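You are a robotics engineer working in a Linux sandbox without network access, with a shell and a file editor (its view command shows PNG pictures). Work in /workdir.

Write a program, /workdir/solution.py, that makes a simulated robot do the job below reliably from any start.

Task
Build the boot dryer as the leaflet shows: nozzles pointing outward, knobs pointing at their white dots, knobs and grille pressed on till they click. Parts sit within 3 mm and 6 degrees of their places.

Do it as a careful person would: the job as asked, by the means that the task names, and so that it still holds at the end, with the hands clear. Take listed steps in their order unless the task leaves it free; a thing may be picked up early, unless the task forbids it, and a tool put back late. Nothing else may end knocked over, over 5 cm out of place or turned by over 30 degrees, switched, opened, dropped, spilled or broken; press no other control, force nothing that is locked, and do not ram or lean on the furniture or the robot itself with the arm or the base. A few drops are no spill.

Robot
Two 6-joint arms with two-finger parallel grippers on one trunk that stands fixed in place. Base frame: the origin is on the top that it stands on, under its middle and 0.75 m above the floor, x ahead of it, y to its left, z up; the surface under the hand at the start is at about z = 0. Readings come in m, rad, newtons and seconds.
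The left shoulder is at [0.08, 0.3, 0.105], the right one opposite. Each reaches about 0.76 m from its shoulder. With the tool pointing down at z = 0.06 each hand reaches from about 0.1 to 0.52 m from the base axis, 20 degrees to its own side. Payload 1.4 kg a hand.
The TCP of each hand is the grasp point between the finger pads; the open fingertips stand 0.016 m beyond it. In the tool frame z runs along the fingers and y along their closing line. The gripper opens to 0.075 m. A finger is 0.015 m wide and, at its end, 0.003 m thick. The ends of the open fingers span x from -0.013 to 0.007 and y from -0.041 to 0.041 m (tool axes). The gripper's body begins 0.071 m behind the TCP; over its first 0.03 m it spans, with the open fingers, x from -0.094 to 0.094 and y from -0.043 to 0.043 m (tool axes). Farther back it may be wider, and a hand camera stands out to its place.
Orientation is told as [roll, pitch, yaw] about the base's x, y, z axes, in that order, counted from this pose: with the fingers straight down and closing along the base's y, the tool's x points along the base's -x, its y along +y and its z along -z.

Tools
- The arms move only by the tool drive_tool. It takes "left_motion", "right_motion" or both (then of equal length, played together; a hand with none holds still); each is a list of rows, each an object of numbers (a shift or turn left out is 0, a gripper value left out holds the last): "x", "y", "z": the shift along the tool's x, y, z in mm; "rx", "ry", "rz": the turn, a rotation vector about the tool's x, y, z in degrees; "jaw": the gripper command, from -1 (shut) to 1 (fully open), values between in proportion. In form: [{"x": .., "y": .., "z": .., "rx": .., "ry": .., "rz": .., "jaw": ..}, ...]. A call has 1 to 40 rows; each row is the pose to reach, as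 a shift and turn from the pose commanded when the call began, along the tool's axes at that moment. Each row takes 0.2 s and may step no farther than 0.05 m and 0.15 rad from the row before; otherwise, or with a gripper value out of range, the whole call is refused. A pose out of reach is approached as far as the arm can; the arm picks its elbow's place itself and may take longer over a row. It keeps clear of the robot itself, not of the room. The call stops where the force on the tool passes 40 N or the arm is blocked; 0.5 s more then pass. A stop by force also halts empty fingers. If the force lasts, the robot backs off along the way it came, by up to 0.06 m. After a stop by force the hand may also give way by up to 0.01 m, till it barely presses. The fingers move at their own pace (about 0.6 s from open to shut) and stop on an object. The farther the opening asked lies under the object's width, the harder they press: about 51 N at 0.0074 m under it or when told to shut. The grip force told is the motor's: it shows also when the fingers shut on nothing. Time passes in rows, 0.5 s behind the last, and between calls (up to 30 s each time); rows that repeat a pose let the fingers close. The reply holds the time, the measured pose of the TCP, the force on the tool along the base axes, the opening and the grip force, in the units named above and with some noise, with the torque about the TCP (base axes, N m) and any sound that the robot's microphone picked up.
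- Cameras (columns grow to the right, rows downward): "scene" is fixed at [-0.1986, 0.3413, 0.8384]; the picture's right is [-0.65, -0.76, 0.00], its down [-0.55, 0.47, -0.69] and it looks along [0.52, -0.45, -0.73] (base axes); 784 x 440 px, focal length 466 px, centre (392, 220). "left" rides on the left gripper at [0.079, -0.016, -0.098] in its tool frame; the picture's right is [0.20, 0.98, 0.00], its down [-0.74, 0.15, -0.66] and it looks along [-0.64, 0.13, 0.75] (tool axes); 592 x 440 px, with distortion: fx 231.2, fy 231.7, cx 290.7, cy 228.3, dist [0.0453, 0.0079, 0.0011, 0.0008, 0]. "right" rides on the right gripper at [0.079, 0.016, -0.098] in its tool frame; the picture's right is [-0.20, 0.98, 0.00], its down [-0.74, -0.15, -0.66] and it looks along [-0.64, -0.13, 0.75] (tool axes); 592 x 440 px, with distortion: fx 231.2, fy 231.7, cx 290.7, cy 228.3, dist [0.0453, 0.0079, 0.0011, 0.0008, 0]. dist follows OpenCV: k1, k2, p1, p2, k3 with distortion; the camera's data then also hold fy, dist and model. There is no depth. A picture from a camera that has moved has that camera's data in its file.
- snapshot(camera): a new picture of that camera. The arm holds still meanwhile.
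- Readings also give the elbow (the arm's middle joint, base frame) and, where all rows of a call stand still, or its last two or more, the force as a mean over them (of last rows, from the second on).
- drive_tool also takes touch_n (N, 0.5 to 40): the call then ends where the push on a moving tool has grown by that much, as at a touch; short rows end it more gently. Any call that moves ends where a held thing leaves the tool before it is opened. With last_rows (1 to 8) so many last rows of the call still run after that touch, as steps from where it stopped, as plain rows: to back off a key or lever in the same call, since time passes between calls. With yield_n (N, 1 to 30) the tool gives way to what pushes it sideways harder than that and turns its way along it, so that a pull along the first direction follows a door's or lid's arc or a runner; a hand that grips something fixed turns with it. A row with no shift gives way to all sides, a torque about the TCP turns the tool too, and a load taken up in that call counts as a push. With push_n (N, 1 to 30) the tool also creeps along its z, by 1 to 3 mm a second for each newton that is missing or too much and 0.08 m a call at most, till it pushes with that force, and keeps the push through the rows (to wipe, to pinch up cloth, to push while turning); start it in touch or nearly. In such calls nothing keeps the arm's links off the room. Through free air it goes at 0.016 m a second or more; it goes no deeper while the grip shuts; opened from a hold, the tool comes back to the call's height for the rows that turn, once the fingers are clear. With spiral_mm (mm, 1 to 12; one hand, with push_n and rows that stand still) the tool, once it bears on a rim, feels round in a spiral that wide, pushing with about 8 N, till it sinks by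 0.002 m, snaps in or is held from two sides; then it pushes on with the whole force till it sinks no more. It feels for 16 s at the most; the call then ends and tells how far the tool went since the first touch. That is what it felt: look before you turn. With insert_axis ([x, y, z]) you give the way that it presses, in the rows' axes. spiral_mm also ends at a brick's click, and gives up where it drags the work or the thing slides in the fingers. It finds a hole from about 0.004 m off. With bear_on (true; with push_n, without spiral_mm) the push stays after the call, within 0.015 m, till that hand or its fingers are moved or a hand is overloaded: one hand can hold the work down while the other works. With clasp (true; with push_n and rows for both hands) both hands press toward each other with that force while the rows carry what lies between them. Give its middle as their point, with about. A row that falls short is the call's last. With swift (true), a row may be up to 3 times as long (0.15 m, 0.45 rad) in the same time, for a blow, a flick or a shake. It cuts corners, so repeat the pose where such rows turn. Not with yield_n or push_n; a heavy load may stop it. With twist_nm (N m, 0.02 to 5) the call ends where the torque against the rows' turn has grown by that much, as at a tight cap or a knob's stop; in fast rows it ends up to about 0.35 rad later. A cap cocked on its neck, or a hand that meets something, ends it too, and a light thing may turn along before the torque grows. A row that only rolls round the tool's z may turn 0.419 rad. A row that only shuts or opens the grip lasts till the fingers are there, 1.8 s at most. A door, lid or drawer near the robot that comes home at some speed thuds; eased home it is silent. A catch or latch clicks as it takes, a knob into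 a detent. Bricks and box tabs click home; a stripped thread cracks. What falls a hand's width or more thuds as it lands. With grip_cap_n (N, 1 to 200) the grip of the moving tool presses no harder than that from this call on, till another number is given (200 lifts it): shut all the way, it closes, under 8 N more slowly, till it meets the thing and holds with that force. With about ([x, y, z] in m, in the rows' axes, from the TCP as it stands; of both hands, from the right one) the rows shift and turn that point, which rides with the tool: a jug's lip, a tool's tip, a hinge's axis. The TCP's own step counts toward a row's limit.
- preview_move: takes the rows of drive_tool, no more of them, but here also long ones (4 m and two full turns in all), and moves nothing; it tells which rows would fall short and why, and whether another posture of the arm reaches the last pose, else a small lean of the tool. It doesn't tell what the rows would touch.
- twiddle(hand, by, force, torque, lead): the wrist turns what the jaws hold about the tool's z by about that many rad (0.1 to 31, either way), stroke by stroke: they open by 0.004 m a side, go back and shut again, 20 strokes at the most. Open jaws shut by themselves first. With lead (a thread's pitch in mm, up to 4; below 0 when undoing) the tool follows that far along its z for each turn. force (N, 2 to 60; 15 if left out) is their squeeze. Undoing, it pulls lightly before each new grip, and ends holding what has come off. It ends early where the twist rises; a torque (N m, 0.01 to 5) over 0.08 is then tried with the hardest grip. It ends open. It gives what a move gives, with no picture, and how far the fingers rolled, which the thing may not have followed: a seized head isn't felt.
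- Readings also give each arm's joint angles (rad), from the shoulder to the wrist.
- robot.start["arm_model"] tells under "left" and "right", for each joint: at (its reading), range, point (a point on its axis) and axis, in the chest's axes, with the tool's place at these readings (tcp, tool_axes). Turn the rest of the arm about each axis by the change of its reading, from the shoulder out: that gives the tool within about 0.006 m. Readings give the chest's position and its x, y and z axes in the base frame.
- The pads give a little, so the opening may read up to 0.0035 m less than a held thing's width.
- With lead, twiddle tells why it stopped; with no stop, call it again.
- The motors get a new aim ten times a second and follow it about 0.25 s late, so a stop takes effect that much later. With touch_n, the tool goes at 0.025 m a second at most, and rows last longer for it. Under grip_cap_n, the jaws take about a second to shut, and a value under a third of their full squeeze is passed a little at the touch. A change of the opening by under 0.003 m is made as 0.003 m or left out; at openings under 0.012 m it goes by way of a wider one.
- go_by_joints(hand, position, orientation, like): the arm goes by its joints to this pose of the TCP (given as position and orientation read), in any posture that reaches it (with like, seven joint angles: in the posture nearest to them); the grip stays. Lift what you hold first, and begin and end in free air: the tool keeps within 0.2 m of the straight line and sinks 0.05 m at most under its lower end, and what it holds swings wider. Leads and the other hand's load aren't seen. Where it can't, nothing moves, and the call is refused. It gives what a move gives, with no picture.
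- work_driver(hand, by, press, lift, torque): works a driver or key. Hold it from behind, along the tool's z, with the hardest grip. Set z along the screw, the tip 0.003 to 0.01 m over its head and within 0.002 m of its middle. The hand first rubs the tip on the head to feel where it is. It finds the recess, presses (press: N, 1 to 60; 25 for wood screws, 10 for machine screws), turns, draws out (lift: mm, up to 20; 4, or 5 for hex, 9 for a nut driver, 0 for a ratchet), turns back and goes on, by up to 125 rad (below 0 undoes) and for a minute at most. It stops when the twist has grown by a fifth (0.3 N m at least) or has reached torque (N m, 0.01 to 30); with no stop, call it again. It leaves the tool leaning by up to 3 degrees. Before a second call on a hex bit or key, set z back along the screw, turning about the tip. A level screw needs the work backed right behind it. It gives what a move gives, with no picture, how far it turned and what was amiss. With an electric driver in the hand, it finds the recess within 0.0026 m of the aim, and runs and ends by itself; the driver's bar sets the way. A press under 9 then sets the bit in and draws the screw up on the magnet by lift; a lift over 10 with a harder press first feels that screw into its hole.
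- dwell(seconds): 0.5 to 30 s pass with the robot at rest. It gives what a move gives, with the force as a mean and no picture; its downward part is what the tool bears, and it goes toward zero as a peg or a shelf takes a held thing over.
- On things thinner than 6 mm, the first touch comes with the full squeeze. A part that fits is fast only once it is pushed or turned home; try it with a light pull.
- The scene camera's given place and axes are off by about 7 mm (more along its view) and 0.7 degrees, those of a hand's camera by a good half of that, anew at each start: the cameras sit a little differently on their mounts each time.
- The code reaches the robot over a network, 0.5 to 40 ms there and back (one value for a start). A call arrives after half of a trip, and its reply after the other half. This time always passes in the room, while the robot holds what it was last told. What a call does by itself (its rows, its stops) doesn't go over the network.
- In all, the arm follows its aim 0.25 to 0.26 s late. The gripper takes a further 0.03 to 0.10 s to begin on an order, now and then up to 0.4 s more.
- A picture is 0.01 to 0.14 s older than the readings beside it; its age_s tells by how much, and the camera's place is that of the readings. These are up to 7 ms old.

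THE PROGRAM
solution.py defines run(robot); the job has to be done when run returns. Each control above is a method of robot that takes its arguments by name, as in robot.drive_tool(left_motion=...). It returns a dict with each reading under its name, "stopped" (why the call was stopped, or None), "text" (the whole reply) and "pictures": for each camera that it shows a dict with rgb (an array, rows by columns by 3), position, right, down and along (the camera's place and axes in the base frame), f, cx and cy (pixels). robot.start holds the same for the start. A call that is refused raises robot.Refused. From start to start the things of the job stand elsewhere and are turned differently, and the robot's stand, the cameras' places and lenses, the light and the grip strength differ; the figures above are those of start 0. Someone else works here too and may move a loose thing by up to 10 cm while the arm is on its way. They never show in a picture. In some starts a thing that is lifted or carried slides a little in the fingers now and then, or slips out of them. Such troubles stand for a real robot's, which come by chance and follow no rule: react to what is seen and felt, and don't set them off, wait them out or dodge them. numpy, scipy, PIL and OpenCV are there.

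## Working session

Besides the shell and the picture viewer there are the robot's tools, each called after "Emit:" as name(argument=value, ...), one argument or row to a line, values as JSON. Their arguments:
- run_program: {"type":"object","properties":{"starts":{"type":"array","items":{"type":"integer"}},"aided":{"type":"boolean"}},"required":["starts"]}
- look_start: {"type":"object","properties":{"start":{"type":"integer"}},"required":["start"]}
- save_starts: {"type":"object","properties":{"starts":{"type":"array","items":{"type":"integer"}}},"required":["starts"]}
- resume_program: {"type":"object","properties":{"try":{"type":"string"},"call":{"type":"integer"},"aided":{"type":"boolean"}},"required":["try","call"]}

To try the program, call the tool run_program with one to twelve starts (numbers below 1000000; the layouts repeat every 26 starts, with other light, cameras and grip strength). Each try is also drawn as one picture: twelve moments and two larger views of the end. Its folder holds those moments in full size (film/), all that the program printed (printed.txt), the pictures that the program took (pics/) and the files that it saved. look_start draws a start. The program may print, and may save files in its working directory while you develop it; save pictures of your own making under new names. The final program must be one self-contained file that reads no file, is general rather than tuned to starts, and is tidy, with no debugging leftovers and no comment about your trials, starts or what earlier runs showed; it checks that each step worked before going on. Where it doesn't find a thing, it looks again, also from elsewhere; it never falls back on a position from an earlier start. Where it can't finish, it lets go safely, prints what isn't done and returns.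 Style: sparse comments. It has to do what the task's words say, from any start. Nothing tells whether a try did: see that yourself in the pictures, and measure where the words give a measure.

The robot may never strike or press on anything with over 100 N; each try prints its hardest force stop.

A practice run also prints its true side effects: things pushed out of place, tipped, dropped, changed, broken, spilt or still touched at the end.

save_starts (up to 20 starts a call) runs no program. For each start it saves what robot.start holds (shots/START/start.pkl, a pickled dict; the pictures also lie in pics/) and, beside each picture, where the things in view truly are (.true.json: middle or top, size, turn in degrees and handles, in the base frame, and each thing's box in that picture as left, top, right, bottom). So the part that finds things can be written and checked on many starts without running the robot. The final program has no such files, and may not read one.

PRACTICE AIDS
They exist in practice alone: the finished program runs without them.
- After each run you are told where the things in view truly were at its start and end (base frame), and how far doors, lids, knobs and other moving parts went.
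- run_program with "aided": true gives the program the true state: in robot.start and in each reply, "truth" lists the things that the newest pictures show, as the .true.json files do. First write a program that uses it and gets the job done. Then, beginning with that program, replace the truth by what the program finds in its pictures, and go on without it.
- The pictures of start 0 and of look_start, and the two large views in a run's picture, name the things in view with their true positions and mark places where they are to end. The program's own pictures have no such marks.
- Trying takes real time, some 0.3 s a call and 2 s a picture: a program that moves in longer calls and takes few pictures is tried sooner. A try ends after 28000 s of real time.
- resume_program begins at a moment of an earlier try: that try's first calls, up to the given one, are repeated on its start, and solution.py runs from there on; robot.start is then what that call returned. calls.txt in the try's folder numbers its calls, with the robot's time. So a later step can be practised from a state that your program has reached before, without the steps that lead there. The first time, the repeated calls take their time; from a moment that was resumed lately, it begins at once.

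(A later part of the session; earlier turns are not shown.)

View /workdir/v/a.png

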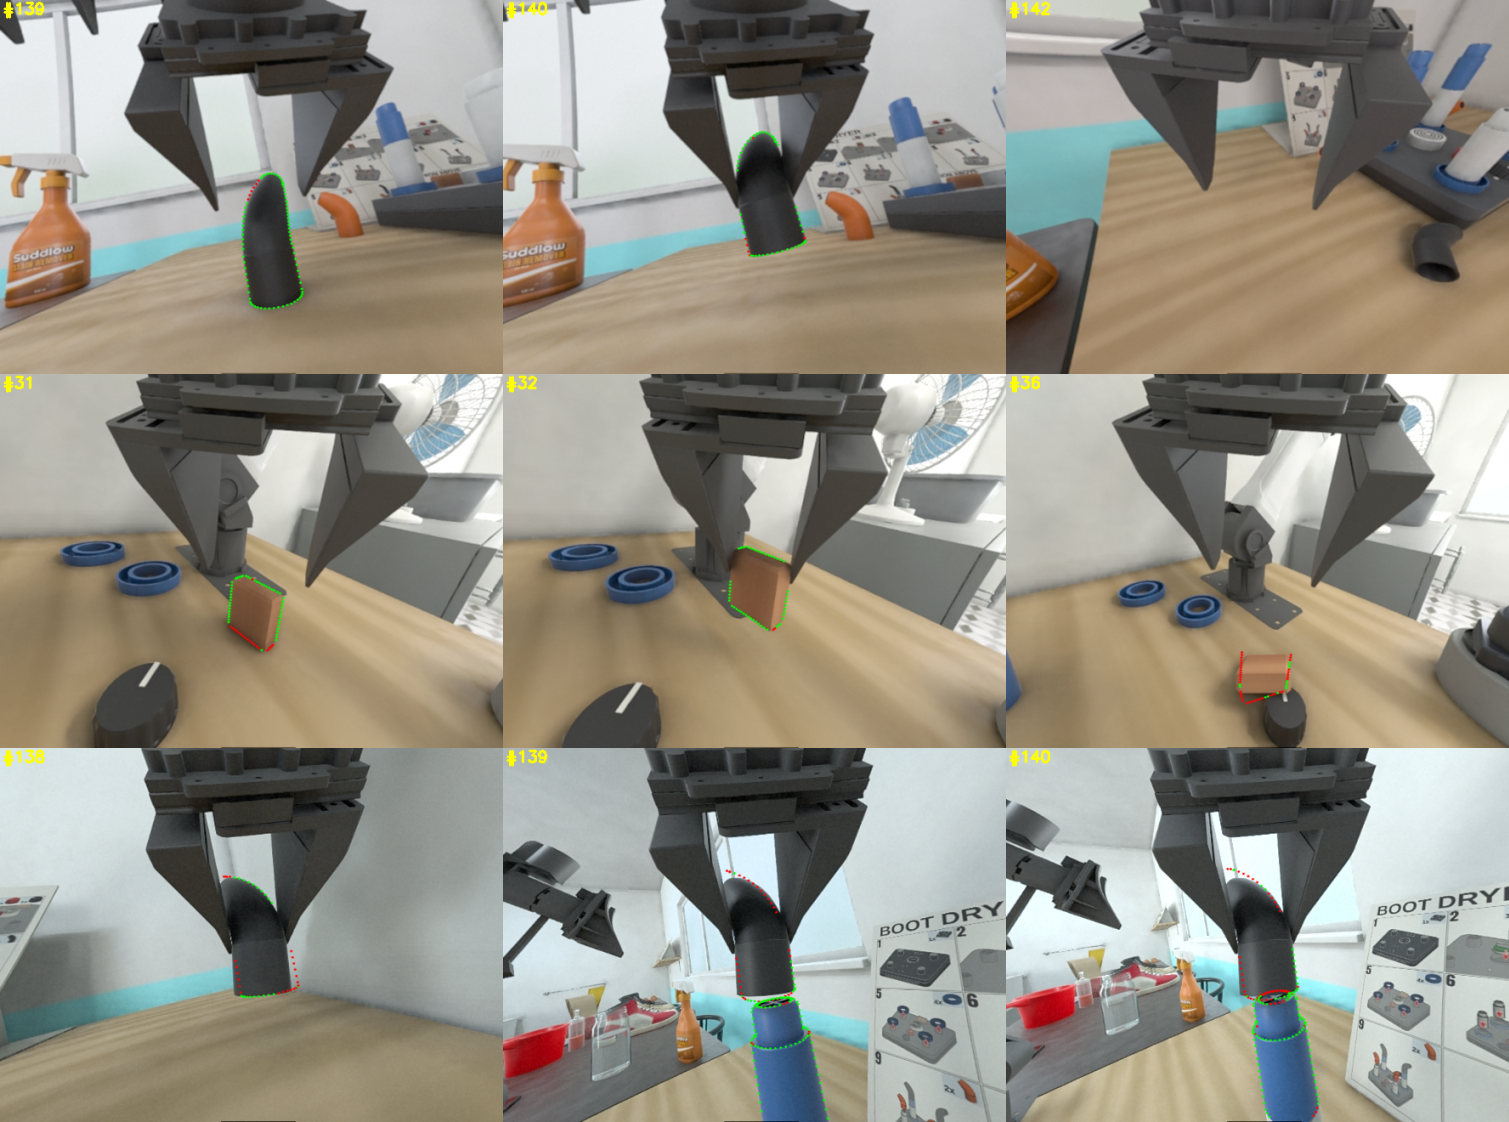

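```bash
cd /workdir; ls; wc -l src/*.py; ls runs | tail -20
```

```text
build.py
d1
dev
pics
runs
shots
solution.py
src
start0
v
   177 src/00_head.py
   284 src/10_shapes.py
   245 src/20_vision.py
   118 src/30_calibration.py
   147 src/40_arm.py
   124 src/50_space.py
   122 src/60_parts.py
   272 src/65_scene.py
   128 src/70_finding.py
   321 src/80_survey.py
   315 src/90_builder.py
  2253 total
016_start18
016_start3
016_start5
017_start1
017_start3
018_start1
019_start1
019_start18
019_start3
019_start5
020_start52
020_start54
020_start60
020_start61
020_start62
020_start63
020_start64
020_start65
020_start67
020_start69
```

```bash
cd /workdir; cat src/00_head.py src/10_shapes.py src/20_vision.py
```

```text
"""Builds the boot dryer from its loose parts.

The hand cameras calibrate the arms on the dryer's base. Each part is then found, gripped, measured
in the fingers, lined up over its place, pushed home and checked by fitting its shape to the pictures.
Lengths are in metres, angles in radians, poses are 4 x 4 matrices in the robot's base frame.
"""
import copy
import itertools
from contextlib import suppress
from dataclasses import dataclass
from functools import cached_property, lru_cache
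from types import SimpleNamespace

import cv2
import numpy as np
from scipy.interpolate import BPoly
from scipy.spatial import ConvexHull
from scipy.spatial.transform import Rotation

MM = 0.001
DEG = np.pi / 180
X, Y, Z = np.eye(3)


class Failed(Exception):
    """Something went wrong that another try may put right."""


class Stuck(Exception):
    """There is nothing left to try."""


# ---------------------------------------------------------------- geometry

def norm(v):
    return np.linalg.norm(v, axis=-1)


def unit(v):
    return v / np.maximum(norm(v), 1e-12)[..., None]


def wrap(angle, period=2 * np.pi):
    return (angle + period / 2) % period - period / 2


def shift(p):
    p = np.asarray(p, float)
    T = np.tile(np.eye(4), p.shape[:-1] + (1, 1))
    T[..., :3, 3] = p
    return T


def turn(axis, angle):
    angle = np.asarray(angle, float)
    T = np.tile(np.eye(4), angle.shape + (1, 1))
    i, j = (axis + 1) % 3, (axis + 2) % 3
    T[..., i, i] = T[..., j, j] = np.cos(angle)
    T[..., j, i] = np.sin(angle)
    T[..., i, j] = -np.sin(angle)
    return T


def standing(x, y, yaw=0.0, z=0.0):
    return shift([x, y, z]) @ turn(2, yaw)


def inv(T):
    out = np.zeros_like(T)
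    out[..., :3, :3] = np.swapaxes(T[..., :3, :3], -1, -2)
    out[..., :3, 3] = -np.einsum('...ji,...j->...i', T[..., :3, :3], T[..., :3, 3])
    out[..., 3, 3] = 1
    return out


def apply(T, points):
    return points @ np.swapaxes(T[..., :3, :3], -1, -2) + T[..., None, :3, 3]


def from_twist(x):
    T = shift(x[:3])
    T[:3, :3] = Rotation.from_rotvec(x[3:]).as_matrix()
    return T


def to_twist(T):
    return np.r_[T[:3, 3], Rotation.from_matrix(T[:3, :3]).as_rotvec()]


def adjoint(T):
    R = T[:3, :3]
    return np.block([[R, np.cross(T[:3, 3], R.T).T], [np.zeros((3, 3)), R]])


def heading(T):
    return np.arctan2(T[..., 1, 0], T[..., 0, 0])


def lean(T):
    return np.arccos(np.clip(T[..., 2, 2], -1, 1))


def circle(n):
    a = (np.arange(n) + 0.5) * 2 * np.pi / n
    return np.c_[np.cos(a), np.sin(a), np.zeros(n)]


def grid(*axes):
    return np.stack(np.meshgrid(*axes, indexing='ij'), -1)


def between(a, b, n):
    return np.linspace(a, b, 2 * n + 1)[1::2]


# ---------------------------------------------------------------- arm kinematics

DOWN = np.diag([-1.0, 1, -1, 1])
SHOULDER = {'left': shift([0.06, 0.3, 0.105]), 'right': shift([0.06, -0.3, 0.105])}
JOINT_AXES = (2, 1, 1, 1, 0, 2)
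LINKS = shift([[0, 0, 0], [0.02, 0, 0], [0, 0, 0.264], [-0.06, 0, 0.245], [0, 0, 0.074], [0, 0, 0]])
FLANGE = shift([0.044, 0, 0.1663])
RANGE = {hand: np.array([[low, -1.53, 0.04, -1.535, -1.535, -2.055], [high, 2.05, 3.05, 1.535, 1.535, 2.055]])
         for hand, low, high in (('left', -3.0, 2.55), ('right', -2.55, 3.0))}
MOUNT = {
    hand: from_twist(np.r_[0.0786, 0.0162 * side, -0.0975, Rotation.from_matrix(
        [[-0.2029 * side, -0.7384, -0.6431], [0.9792, -0.1531 * side, -0.1332 * side],
         [0, -0.6567, 0.7542]]).as_rotvec()])
    for hand, side in (('left', -1), ('right', 1))}


def chain(root, q):
    """Frames of the six joints and of the tool, for one posture or many."""
    frames, T = [], root
    for k, axis in enumerate(JOINT_AXES):
        T = T @ LINKS[k] @ turn(axis, q[..., k])
        frames.append(T)
    return frames + [T @ FLANGE]


def joint_twists(back, frames):
    """Per radian of each joint, the twist of the frame whose inverse is back."""
    return np.array([adjoint(back @ T)[:, 3 + axis] for T, axis in zip(frames, JOINT_AXES)]).T


def solve_joints(root, tool):
    """The elbow-up posture for a tool pose; NaN where it is out of reach."""
    wrist = inv(root) @ tool @ inv(FLANGE)
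    x, y, z = np.moveaxis(wrist[..., :3, 3], -1, 0)
    swing = np.arctan2(y, x)
    M = turn(2, -swing) @ wrist
    tip = np.arcsin(np.clip(-M[..., 1, 2], -1, 1))
    pitch = (np.arctan2(M[..., 0, 2], M[..., 2, 2]) + 0.5) % (2 * np.pi) - 0.5
    roll = heading(inv(turn(1, pitch) @ turn(0, tip)) @ M)
    r = np.hypot(x, y) - 0.02 - 0.074 * np.sin(pitch)
    h = z - 0.074 * np.cos(pitch)
    a, b = 0.264, np.hypot(0.06, 0.245)
    c = (r * r + h * h - a * a - b * b) / (2 * a * b)
    bend = np.arccos(np.where(np.abs(c) < 1, c, np.nan))
    lift = np.arctan2(r, h) - np.arctan2(b * np.sin(bend), a + b * np.cos(bend))
    elbow = bend + np.arctan2(0.06, 0.245)
    return np.stack([swing, lift, elbow, pitch - lift - elbow, tip, roll], -1)


def joint_room(hand, q):
    """Least distance from a joint limit or from a stretched elbow."""
    low, high = RANGE[hand]
    return np.nan_to_num(np.minimum(np.minimum(q - low, high - q).min(-1), (q[..., 2] - 0.5) / 3), nan=-1.0)


def in_range(hand, q, margin):
    return np.clip(q, RANGE[hand][0] + margin, RANGE[hand][1] - margin)


def pointing(position, yaw, tilt):
    """A tool pose whose fingers lean by tilt from straight down toward the heading yaw."""
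    return shift(position) @ turn(2, yaw) @ turn(1, -np.asarray(tilt)) @ DOWN


# ---------------------------------------------------------------- shapes

def slab(low, high, corner=0.0):
    """A block: its pose, its half sizes and the radius of its four upright corners."""
    return shift(np.add(low, high) / 2), np.subtract(high, low) / 2, corner


def post(a, b, radius):
    T = shift(np.add(a, b) / 2)
    T[:3, :3] = Rotation.align_vectors([np.subtract(b, a)], [Z])[0].as_matrix()
    return T, np.array([radius, radius, norm(np.subtract(b, a)) / 2]), radius


def distance(blocks, points, reach=0.08):
    """Signed distance from each point to the nearest block, at most reach."""
    flat = points.reshape(-1, 3).T.astype(np.float32)
    out = np.full(flat.shape[1], reach)
    for T, half, corner in blocks if flat.size else ():
        size = np.abs(T[:3, :3]) @ half + reach
        near = np.flatnonzero((np.abs(flat - T[:3, 3:].astype(np.float32)) < size[:, None]).all(0))
        if len(near):
            x, y, z = np.abs(T[:3, :3].T @ (flat[:, near] - T[:3, 3:])) - (half - [corner, corner, 0])[:, None]
            side = np.hypot(x.clip(0), y.clip(0)) + np.maximum(x, y).clip(None, 0) - corner
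            gap = np.hypot(side.clip(0), z.clip(0)) + np.maximum(side, z).clip(None, 0)
            out[near] = np.minimum(out[near], gap)
    return out.reshape(points.shape[:-1])


class Shape:
    """A thing's edges, its curved outlines, the convex solids that hide things and the blocks that bound it.

    Built in millimetres. A line's sign is +1 where its outer side is the brighter one, -1 where it is
    the darker one and 0 where either may be; it shows only from the side that `face` points to.
    A line with a fillet is a rounded right-angled corner.
    """

    def __init__(self):
        self.lines, self.sweeps, self.solids, self.blocks = [], [], [], []
        self.colour = None

    def line(self, points, tangent, outward, sign=0, face=(0, 0, 0), fillet=0):
        tangent, outward, face = (np.broadcast_to(np.array(v, float), points.shape) for v in (tangent, outward, face))
        sign, fillet = np.full((2, len(points)), [[sign], [fillet * MM]])
        self.lines.append((points * MM, unit(tangent), unit(outward), sign, face, fillet))

    def segment(self, a, b, outward, n, sign=0, face=(0, 0, 0), fillet=0):
        self.line(between(a, b, n), np.subtract(b, a), outward, sign, face, fillet)

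    def rim(self, r, z, up, n, fillet):
        """The rounded upper (up is +1) or lower (-1) end of an upright rod."""
        u = circle(n)
        self.line(u * r + z * Z, np.cross(Z, u), u + up * Z, fillet=fillet)

    def ring(self, r, z, n, sign=0, side=0, at=(0, 0)):
        """A circle on a top face (side 0), or only its near (+1) or far (-1) half."""
        u = circle(n)
        self.line(u * r + [*at, z], np.cross(Z, u), u, sign, side * u if side else Z)

    def sweep(self, centres, axes, radii, slopes):
        self.sweeps.append((centres * MM, axes, radii * MM, slopes))

    def solid(self, corners):
        corners = np.asarray(corners, float) * MM
        self.solids.append((corners, np.unique(ConvexHull(corners).equations.round(7), axis=0)))

    def rod(self, r, z0, z1, n, at=(0, 0), r1=None):
        r1 = r1 or r
        self.sweep(between([*at, z0], [*at, z1], n), np.tile(Z, (n, 1)), between(r, r1, n),
                   np.full(n, (r1 - r) / (z1 - z0)))
        self.solid(np.r_[circle(16) * r + [*at, z0], circle(16) * r1 + [*at, z1]])
        self.blocks.append(post(np.array([*at, z0]) * MM, np.array([*at, z1]) * MM, r * MM))

    def can(self, r, height, top, foot, n, m, r1=None):
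        """A rod from the ground up, with fillets at its top and its foot."""
        self.rod(r, 0, height, n, r1=r1)
        self.rim(r1 or r, height, 1, m, top)
        self.rim(r, 0, -1, m, foot)

    def box(self, hx, hy, z0, z1, top, foot, side, n):
        for k, (j, z, fillet) in itertools.product((1, -1), ((1, z1, top), (-1, z0, foot))):
            self.segment((2 - hx, k * hy, z), (hx - 2, k * hy, z), (0, k, j), n, fillet=fillet)
            self.segment((k * hx, 2 - hy, z), (k * hx, hy - 2, z), (k, 0, j), n // 3, fillet=fillet)
            self.segment((k * hx, j * hy, z0 + 2), (k * hx, j * hy, z1 - 2), (k, j, 0), n, fillet=side)
        self.solid(list(itertools.product((hx, -hx), (hy, -hy), (z0, z1))))
        self.blocks.append(slab(np.array([-hx, -hy, z0]) * MM, np.array([hx, hy, z1]) * MM))

    def finish(self):
        self.lines = [np.concatenate(column) for column in zip(*self.lines)]
        self.sweeps = [np.concatenate(column) for column in zip(*self.sweeps)]
        self.corners = np.concatenate([corners for corners, _ in self.solids])
        self.middle = (self.corners.min(0) + self.corners.max(0)) / 2
        return self

    def blocks_at(self, pose):
        return [(pose @ T, half, corner) for T, half, corner in self.blocks]

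    def probes(self, scale=1.0, grow=0.0):
        """Points all over the shape's blocks, shrunk or grown."""
        ring = np.r_[circle(8), [0 * Z]]
        return np.concatenate([apply(T, ((ring if corner else np.sign(ring)) + k * Z) * (half * scale + grow))
                               for T, half, corner in self.blocks
                               for k in np.linspace(-1, 1, 2 + int(half[2] / 0.015))])

    def edges(self, eye):
        """Edge points as seen from eye, their normals across the line of sight, signs and visibility."""
        points, tangent, outward, sign, face, fillet = self.lines
        ray = unit(points - eye)
        normal = np.cross(ray, tangent)
        shown = ((face * ray).sum(1) <= 0) & (norm(normal) > 0.12)
        normal = unit(normal) * np.where((normal * outward).sum(1) < 0, -1, 1)[:, None]
        points = points + fillet[:, None] * (normal - np.sqrt(2) * outward)
        shown &= (fillet == 0) | ((normal * outward).sum(1) > np.sqrt(0.5))
        if self.sweeps:
            centres, axes, radii, slopes = self.sweeps
            along = ((eye - centres) * axes).sum(1)
            across = eye - centres - along[:, None] * axes
            c = ((radii + slopes * along) / np.maximum(norm(across), 1e-6)).clip(-1, 1)[:, None]
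            for k in (1, -1):
                u = c * unit(across) + k * np.sqrt(1 - c * c) * np.cross(axes, unit(across))
                points = np.r_[points, centres + radii[:, None] * u]
                normal = np.r_[normal, unit(u - slopes[:, None] * axes)]
                shown = np.r_[shown, np.abs(c[:, 0]) < 0.97]
                sign = np.r_[sign, 0 * radii]
        return points, normal, sign, shown

    def hides(self, eye, points, grow=-0.7 * MM):
        hidden = np.zeros(len(points), bool)
        for _, planes in self.solids:
            rate = (points - eye) @ planes[:, :3].T
            t = -(planes[:, :3] @ eye + planes[:, 3] - grow) / np.where(np.abs(rate) < 1e-12, 1e-12, rate)
            hidden |= np.where(rate < 0, t, 0).max(1) < np.where(rate < 0, 1, t).min(1).clip(None, 1)
        return hidden


DECK, SPIGOT_TOP = 49.8, 84
SPIGOTS = [(68.2, 85.2), (68.2, -85.2), (-68, 85.2), (-68, -85.2)]
WELL_X, SLOT_X, HEAT_X, TIMER_X = 30.1, 97, -37.7, -91.9


def dryer_shape(r=15.3, vent=11.65, bar=1.2, well=24.25, lip=55.85, wall=26.9, sx=7.45, sy=20.8, edge=1.05):
    s = Shape()
    hx, hy, corner = 120, 135, 22.3
    for z, inset, side in ((DECK - 0.4, 0.4, -1), (DECK - edge, 0.2, 1), (4.1, 0, 1)):
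        for k, u in enumerate(np.split(circle(24), 4)):
            centre = [(hx - corner) * (1, -1, -1, 1)[k], (hy - corner) * (1, 1, -1, -1)[k], z]
            s.line(u * (corner - inset) + centre, np.cross(Z, u), u, 0, side * u)
        for k in (1, -1):
            x, y = k * (hx - inset), k * (hy - inset)
            s.segment((x, corner - hy, z), (x, hy - corner, z), k * X, 30, 0, side * k * X)
            s.segment((corner - hx, y, z), (hx - corner, y, z), k * Y, 26, 0, side * k * Y)
    rim = circle(16) * corner + np.sign(circle(16)) * [hx - corner, hy - corner, 0]
    s.solid(np.r_[rim + 4.1 * Z, rim + (DECK - 0.4) * Z])
    s.blocks.append(slab(np.array([-hx, -hy, 0]) * MM, np.array([hx, hy, DECK]) * MM, corner * MM))
    s.blocks.append(post(WELL_X * MM * X, np.array([WELL_X, 0, 56]) * MM, 27 * MM))
    for x, y in SPIGOTS:
        s.rod(r, DECK, SPIGOT_TOP - 1.5, 8, (x, y))
        s.ring(r, DECK, 24, side=1, at=(x, y))
        s.ring(vent, SPIGOT_TOP, 24, 1, at=(x, y))
        for a, b in itertools.product((X, -X), (Y, -Y)):
            for out, run in ((a, b), (b, a)):
                start = np.array([x, y, SPIGOT_TOP]) + bar * out
                s.segment(start + 3 * run, start + 10 * run, out, 2, -1, Z)
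    s.ring(well, lip, 48, 1, at=(WELL_X, 0))
    s.ring(wall, DECK, 40, side=1, at=(WELL_X, 0))
    for k in (1, -1):
        s.segment((SLOT_X + k * sx, -18, DECK), (SLOT_X + k * sx, 18, DECK), k * X, 10, 1, Z)
        s.segment((SLOT_X - 5, k * sy, DECK), (SLOT_X + 5, k * sy, DECK), k * Y, 4, 1, Z)
    for x in (HEAT_X, TIMER_X):
        s.ring(3.04, DECK, 16, -1, at=(x, 23))
        s.ring(2.6, 57, 8, -1, at=(x, 0))
    return s.finish()


def tube_shape(height, r, step, length=19.85, spigot=15.45, ledge=1.1, foot=0.1, top=3.7, vent=11.55):
    s = Shape()
    shoulder = height - length
    s.can(r, shoulder, ledge, foot, int(height // 6), 40)
    s.ring(step, shoulder, 40, side=1)
    s.rod(spigot, shoulder, height - 1.5, 5)
    s.rim(spigot, height, 1, 32, top)
    s.ring(vent, height, 24, 1)
    return s.finish()


def cup_shape(wall=12.9, top=0.1, foot=1.4, inner=27.7, hub=20.16, hole=15.8):
    s = Shape()
< truncated lines 366-401 >
... 1, k * half, level), (end - 1, k * half, level), k * Y, 8, -1, Z)
    s.segment((start, -0.5, level), (start, 0.5, level), -X, 1, -1, Z)
    return s.finish()


def nozzle_shape(spine, mouth, radii=(18.45, 17.2, 20.05, 11.27), collar=32, foot=0.3, r=18.72):
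    """A collar and a spout that follows a cubic Bezier curve; spine holds x and z of its last three points."""
    s = Shape()
    s.rod(r, 0, collar, 8)
    s.rim(r, 0, -1, 40, foot)
    curve = BPoly(np.c_[np.insert([(0, collar), *spine], 1, 0, 1), radii][:, None], [0, 1])

    def stations(t):
        value, speed = curve(t), curve(t, 1)
        return value[:, :3], unit(speed[:, :3]), value[:, 3], speed[:, 3] / norm(speed[:, :3])

    s.sweep(*stations(between(0, 1, 18)))
    centres, axes, radii, _ = stations(np.linspace(0, 1, 5))
    spokes = [circle(24) @ [np.cross(Y, axis), Y, axis] for axis in axes]
    rings = [centre + r * u for centre, r, u in zip(centres, radii, spokes)]
    for k in range(4):
        s.solid(np.r_[rings[k], rings[k + 1]])
        s.blocks.append(post(centres[k] * MM, centres[k + 1] * MM, radii[k:k + 2].mean() * MM))
    out, tangent = spokes[-1], np.cross(axes[-1], spokes[-1])
    s.line(rings[-1], tangent, out + axes[-1], fillet=0.1)
    if mouth:
        s.line(centres[-1] + mouth * out, tangent, out, 1, axes[-1])
    return s.finish()


def leaflet_shape(half=206, length=295, tip=28 * DEG):
    s = Shape()
    top = length * np.array([np.sin(tip), 0, np.cos(tip)])
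    s.segment(-half * Y, half * Y, -top, 40)
    s.segment(top - half * Y, top + half * Y, top, 20)
    for k in (1, -1):
        s.segment(k * half * Y, top + k * half * Y, k * Y, 25)
    s.solid([a + k * half * Y for a in (0 * top, top, top * [1, 0, 0]) for k in (1, -1)])
    T, size, corner = slab(np.array([0, -half, 0]) * MM, np.array([20, half, length]) * MM)
    s.blocks.append((turn(1, tip) @ T, size, corner))
    return s.finish()


def finger_shape(side):
    """One finger in the tool frame with the jaws shut; side is the sign of its y."""
    s = Shape()
    tip = [(6, 0, 16), (2, 0, 16), (6, 3, 16), (2, 3, 16)]
    knee = [(6, 0, 3), (-10, 0, 6), (6, 5, 3), (-10, 5, 6)]
    root = [(10, 3, -60), (-68, 3, -48), (10, 24, -58), (-68, 24, -48)]
    plate = [(10, 3, -70), (-68, 3, -70), (10, 24, -70), (-68, 24, -70)]
    for lower, upper in ((tip, knee), (knee, root), (root, plate)):
        s.solid(np.array(lower + upper) * [1, side, 1])
    s.segment((6, 0, 0), (6, 0, 1), X, 1)
    return s.finish()


DRYER = dryer_shape()
LEAFLET = leaflet_shape()
FINGERS = {side: finger_shape(side) for side in (1, -1)}
PALM = Shape()
PALM.solid(list(itertools.product((13, -94), (55, -55), (-69, -110))))


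# ---------------------------------------------------------------- pictures

# Log ratios of red and of blue to green, and log green, all relative to the table's wood; then their spreads.
COLOURS = {'wood': [(0, 0, -0.1), (0.035, 0.045, 0.35)],
           'black': [(-0.15, 0.27, -0.95), (0.06, 0.07, 0.35)],
           'white': [(-0.17, 0.27, 0.15), (0.045, 0.05, 0.3)],
           'blue': [(-0.5, 0.68, -0.75), (0.17, 0.13, 0.4)],
           'green': [(-0.62, -0.05, -0.3), (0.16, 0.1, 0.3)],
           'orange': [(0.54, -0.46, -0.47), (0.08, 0.22, 0.35)],
           'brown': [(0.25, -0.06, -0.54), (0.05, 0.045, 0.3)],
           'red': [(0.8, 0.19, -0.85), (0.2, 0.08, 0.4)]}
GREYS, WARM = ('black', 'white', 'green'), ('orange', 'brown', 'red')
LABEL = {name: k for k, name in enumerate([*COLOURS, 'other', 'unseen'])}


class View:
    """A picture with its lens: `image` has heightened colours, `free` marks usable pixels, `pose` is calibrated."""

    def __init__(self, camera, picture):
        self.camera = camera
        self.rgb = picture['rgb']
        plain = self.smooth()
        self.image = 2.5 * plain - 1.5 * plain.mean(2, keepdims=True)
        self.focal = np.array([picture['f'], picture.get('fy', picture['f'])])
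        self.centre = np.array([picture['cx'], picture['cy']]) - 0.5
        self.dist = np.array(picture.get('dist', np.zeros(5)), float)
        self.read = shift(picture['position'])
        axes = np.array([picture['right'], picture['down'], picture['along']]).T
        self.read[:3, :3] = Rotation.from_matrix(axes).as_matrix()
        self.pose, self.q, self.way = self.read, None, None
        self.free, self.masks = np.ones(self.rgb.shape[:2], np.uint8), {}

    def smooth(self):
        return cv2.GaussianBlur(self.rgb.astype(np.float32), (0, 0), 0.7)

    @cached_property
    def labels(self):
        """The colour that each pixel has."""
        red, green, blue = np.moveaxis(np.log(self.smooth() + 6), 2, 0)
        tone = np.array([red - green, blue - green, green])
        wood = (np.abs(tone[0] - 0.25) < 0.15) & (np.abs(tone[1] + 0.45) < 0.25)
        tone -= np.median(tone[:, wood], 1)[:, None, None] if wood.any() else 0
        cost = [sum(((layer - m) / s) ** 2 + 2 * np.log(s) for layer, m, s in zip(tone, mean, spread))
                for mean, spread in COLOURS.values()]
        labels = np.argmin(cost + [np.zeros_like(red)], 0).astype(np.uint8)
        return np.where(self.free, labels, LABEL['unseen']).astype(np.uint8)

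    def may_be(self, colour):
        """For each pixel, whether a thing of this colour could look like that."""
        if colour not in self.masks:
            family = GREYS if colour in GREYS else WARM if colour in WARM else (colour,)
            unlike = np.isin(self.labels, [LABEL[other] for other in COLOURS if other not in family])
            self.masks[colour] = (~unlike).astype(np.uint8) * 255
        return self.masks[colour]

    def lookup(self, image, points, outside):
        """The values of an image at points in the room."""
        seen = apply(inv(self.pose), points)
        u, v = np.moveaxis(np.rint(self.pixels(seen)).astype(int), -1, 0)
        h, w = image.shape
        inside = (seen[..., 2] > 0.02) & (u >= 0) & (u < w) & (v >= 0) & (v < h)
        return np.where(inside, image[v.clip(0, h - 1), u.clip(0, w - 1)], outside)

    def pixels(self, points):
        depth = np.maximum(points[..., 2], 1e-3)
        x, y = (points[..., 0] / depth).clip(-3, 3), (points[..., 1] / depth).clip(-3, 3)
        k1, k2, p1, p2, k3 = self.dist
        r2 = x * x + y * y
        k = 1 + r2 * (k1 + r2 * (k2 + r2 * k3))
        return np.stack([x * k + 2 * p1 * x * y + p2 * (r2 + 2 * x * x),
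                         y * k + p1 * (r2 + 2 * y * y) + 2 * p2 * x * y], -1) * self.focal + self.centre

    def usable(self, uv):
        h, w = self.free.shape
        u, v = np.moveaxis(np.rint(uv).astype(int), -1, 0)
        return (u > 2) & (u < w - 3) & (v > 3) & (v < h - 3) & (self.free[v.clip(0, h - 1), u.clip(0, w - 1)] > 0)

    def on_screen(self, points, normals):
        """Pixels of edge points, their normals in the picture, and pixels per metre along these."""
        uv = self.pixels(points)
        tangent = unit(self.pixels(points + 1e-4 * np.cross(normals, unit(points))) - uv)
        across = np.c_[tangent[:, 1], -tangent[:, 0]]
        scale = ((self.pixels(points + 1e-4 * normals) - uv) * across).sum(1) / 1e-4
        return uv, across * np.sign(scale)[:, None], np.abs(scale)

    def blot(self, centres, radii):
        """Marks what these balls cover as unusable."""
        seen = apply(inv(self.pose), centres)
        for (u, v), depth, r in zip(self.pixels(seen), seen[:, 2], radii):
            if depth > 0.12:
                cv2.circle(self.free, (round(u), round(v)), round((r + 0.006) * self.focal[0] / depth), 0, -1)

    def paint(self, canvas, shape, T, value):
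        """Fills the outline of a shape at pose T in the camera's frame."""
        for corners, _ in shape.solids:
            points = apply(T, corners)
            if points[:, 2].min() > 0.005:
                hull = cv2.convexHull(np.rint(self.pixels(points) * 8).astype(np.int32))
                cv2.fillConvexPoly(canvas, hull, value, shift=3)


def sample(image, uv):
    uv = uv.astype(np.float32)
    return cv2.remap(image, uv[..., 0], uv[..., 1], cv2.INTER_LINEAR, borderMode=cv2.BORDER_REPLICATE)


def find_steps(view, uv, across, sign, reach, colour):
    """Offset and weight of the likeliest step along each short line; outlines have the colour on their inside."""
    if not len(uv):
        return np.zeros(0), np.zeros(0)
    k = np.arange(-reach - 1.5, reach + 1.6, 0.5)
    line = uv[:, None] + k[:, None] * across[:, None]
    beside = np.c_[-across[:, 1], across[:, 0]][:, None]
    profile = sum(sample(view.image, line + j * beside) for j in (-1, 0, 1)) / 3
    step, k = profile[:, 4:] - profile[:, :-4], k[2:-2]
    size = np.where(sign[:, None] == 0, np.sqrt((step ** 2).mean(2)), np.maximum(step.mean(2) * sign[:, None], 0))
    mid = size[:, 1:-1]
    peak = 1.0 * ((mid >= size[:, :-2]) & (mid > size[:, 2:]))
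    if colour:
        inside = sample(view.may_be(colour), line[:, 3:-3] - 2.2 * across[:, None]) / 255
        peak *= np.where(sign[:, None] == 0, 0.2 + 0.8 * inside, 1)
    each, best = np.arange(len(uv)), (peak * mid / (mid + 12) * np.exp(-0.5 * (k[1:-1] / reach) ** 2)).argmax(1)
    a, b, c = (size[each, best + j] for j in range(3))
    offset = k[best + 1] + 0.25 * (a - c) / np.minimum(a - 2 * b + c, -1e-6)
    return offset, peak[each, best] * (b > 3) * b ** 2 / (b ** 2 + 100)


def visible_edges(view, shape, T, blockers=()):
    eye = inv(T)[:3, 3]
    points, normals, sign, shown = shape.edges(eye)
    seen = apply(T, points)
    keep = np.flatnonzero(shown & (seen[:, 2] > 0.03) & view.usable(view.pixels(seen)))
    keep = keep[~shape.hides(eye, points[keep])]
    for other, pose in blockers:
        back = inv(pose)
        keep = keep[~other.hides(back[:3, 3], apply(back, seen[keep]), 1 * MM)]
    return seen[keep], normals[keep] @ T[:3, :3].T, sign[keep], keep


class Edges:
    """A shape's edges at pose T in the camera's frame, matched to the picture within reach pixels.

    A small twist x of the shape in the camera's frame should make `rows @ x` equal `offset`.
    """

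    def __init__(self, view, shape, T, reach, blockers=()):
        points, normals, sign, self.index = visible_edges(view, shape, T, blockers)
        self.uv, across, scale = view.on_screen(points, normals)
        self.offset, self.weight = find_steps(view, self.uv, across, sign, reach, shape.colour)
        self.rows = np.c_[normals, np.cross(points, normals)] * scale[:, None]
        self.hits = (self.weight * np.exp(-0.5 * (self.offset / 0.8) ** 2)).sum()


@dataclass
class Fit:
    pose: np.ndarray
    information: np.ndarray
    hits: float
    count: int
    surprise: float

    @property
    def share(self):
        return self.hits / (self.count + 5)

    @property
    def score(self):
        return self.hits - 0.35 * self.count - self.surprise


def fit(shape, pose, spread, sights, reaches=(6, 4, 3, 2, 2), start=np.zeros(6)):
    """Refines a pose on the edges in one or more pictures, beginning a twist away from it.

    spread is the covariance of a twist in the shape's own frame. Each sight is a view, the transform from
    the pose's frame to its camera, and the (shape, pose in that camera) pairs that may be in the way.
    """
    prior, total, pose = np.linalg.inv(spread), start, pose @ from_twist(start)
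    for reach in reaches:
        found = [Edges(view, shape, T @ pose, reach, blockers) for view, T, blockers in sights]
        rows = np.concatenate([e.rows @ adjoint(T @ pose) for e, (_, T, _) in zip(found, sights)])
        offset = np.concatenate([e.offset for e in found])
        weight = np.concatenate([e.weight for e in found])
        x = np.zeros(6)
        for scale in reach / np.array([1.5, 2.5, 3.5, 4]):
            w = weight / (1 + ((offset - rows @ x) / scale) ** 2) ** 2 / max(scale, 1) ** 2
            information = rows.T @ (rows * w[:, None])
            x = np.linalg.solve(information + prior, rows.T @ (w * offset) - prior @ total)
        pose, total = pose @ from_twist(x), total + x
    found = [Edges(view, shape, T @ pose, 2, blockers) for view, T, blockers in sights]
    hits, count = sum(e.hits for e in found), sum(len(e.offset) for e in found)
    return Fit(pose, information, hits, count, total @ prior @ total)


@lru_cache(1)
def edge_maps(view):
    """How well each pixel matches an edge of each of 16 directions: signed ones first, then either sign."""
    smooth = cv2.GaussianBlur(np.log(np.maximum(view.image.mean(2), 0) + 20), (0, 0), 1.2)
    gx, gy = cv2.Sobel(smooth, cv2.CV_32F, 1, 0) / 8, cv2.Sobel(smooth, cv2.CV_32F, 0, 1) / 8
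    size = np.hypot(gx, gy) + 1e-6
    gain = size / (size + 0.02) * (view.free > 0)
    maps = []
    for dx, dy, _ in turn(2, np.arange(16) * np.pi / 8)[:, :3, 0].tolist():
        match = np.maximum((gx * dx + gy * dy) / size, 0) ** 2
        maps.append(cv2.GaussianBlur(cv2.dilate(match * match * match * gain, np.ones((3, 3))), (0, 0), 1.5))
    maps = np.pad((255 * np.array(maps)).astype(np.uint8), ((0, 0), (1, 1), (1, 1)))
    return np.r_[maps, np.maximum(maps, np.roll(maps, 8, 0))]


def best_guesses(view, shape, T, twists, count, blockers=()):
    """Of many small twists of a shape at pose T in the camera's frame, those that fit best and differ."""
    points, normals, sign, _ = visible_edges(view, shape, T, blockers)
    if len(points) < 8:
        return twists[:1]
    some = slice(None, None, 1 + len(points) // 200)
    points, normals, sign = points[some], normals[some], sign[some]
    across = view.on_screen(points, normals)[1]
    layer = np.rint(np.arctan2(across[:, 1], across[:, 0]) * 8 / np.pi + 8 * (sign < 0)).astype(int) % 16
    moves = shift(twists[:, :3])
    moves[:, :3, :3] = Rotation.from_rotvec(twists[:, 3:]).as_matrix()
    uv = view.pixels(apply(T @ moves @ inv(T), points))
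    u, v = np.moveaxis(np.rint(uv).astype(int) + 1, -1, 0)
    maps = edge_maps(view)
    score = maps[layer + 16 * (sign == 0), v.clip(0, maps.shape[1] - 1), u.clip(0, maps.shape[2] - 1)].mean(1)
    chosen = []
    for _ in range(count):
        chosen.append(score.argmax())
        score[norm(uv[:, ::8] - uv[chosen[-1], ::8]).mean(1) < 5] = -1
    return twists[chosen]


def search_fit(shape, view, T, spread, rng, blockers=()):
    """Fits a shape near pose T in the camera's frame, from several starts where that pose is unsure."""
    starts, reaches = [np.zeros(6)], [(5, 3, 2, 2)]
    if np.sqrt(spread.diagonal()[:3].max()) * view.focal[0] / norm(T[:3, 3]) > 2:
        twists = rng.multivariate_normal(np.zeros(6), 1.5 * spread, 4000)
        starts += list(best_guesses(view, shape, T, twists, 5, blockers))
        reaches = [(8, 6, 4, 3, 2, 2), (4, 3, 2, 2)]
    return max((fit(shape, T, 4 * spread, [(view, np.eye(4), blockers)], reach, start)
                for start in starts for reach in reaches), key=lambda found: found.score)


def spread_of(position, tilt, yaw):
    return np.diag(np.r_[np.broadcast_to(position, 3), tilt, tilt, yaw] ** 2)
```

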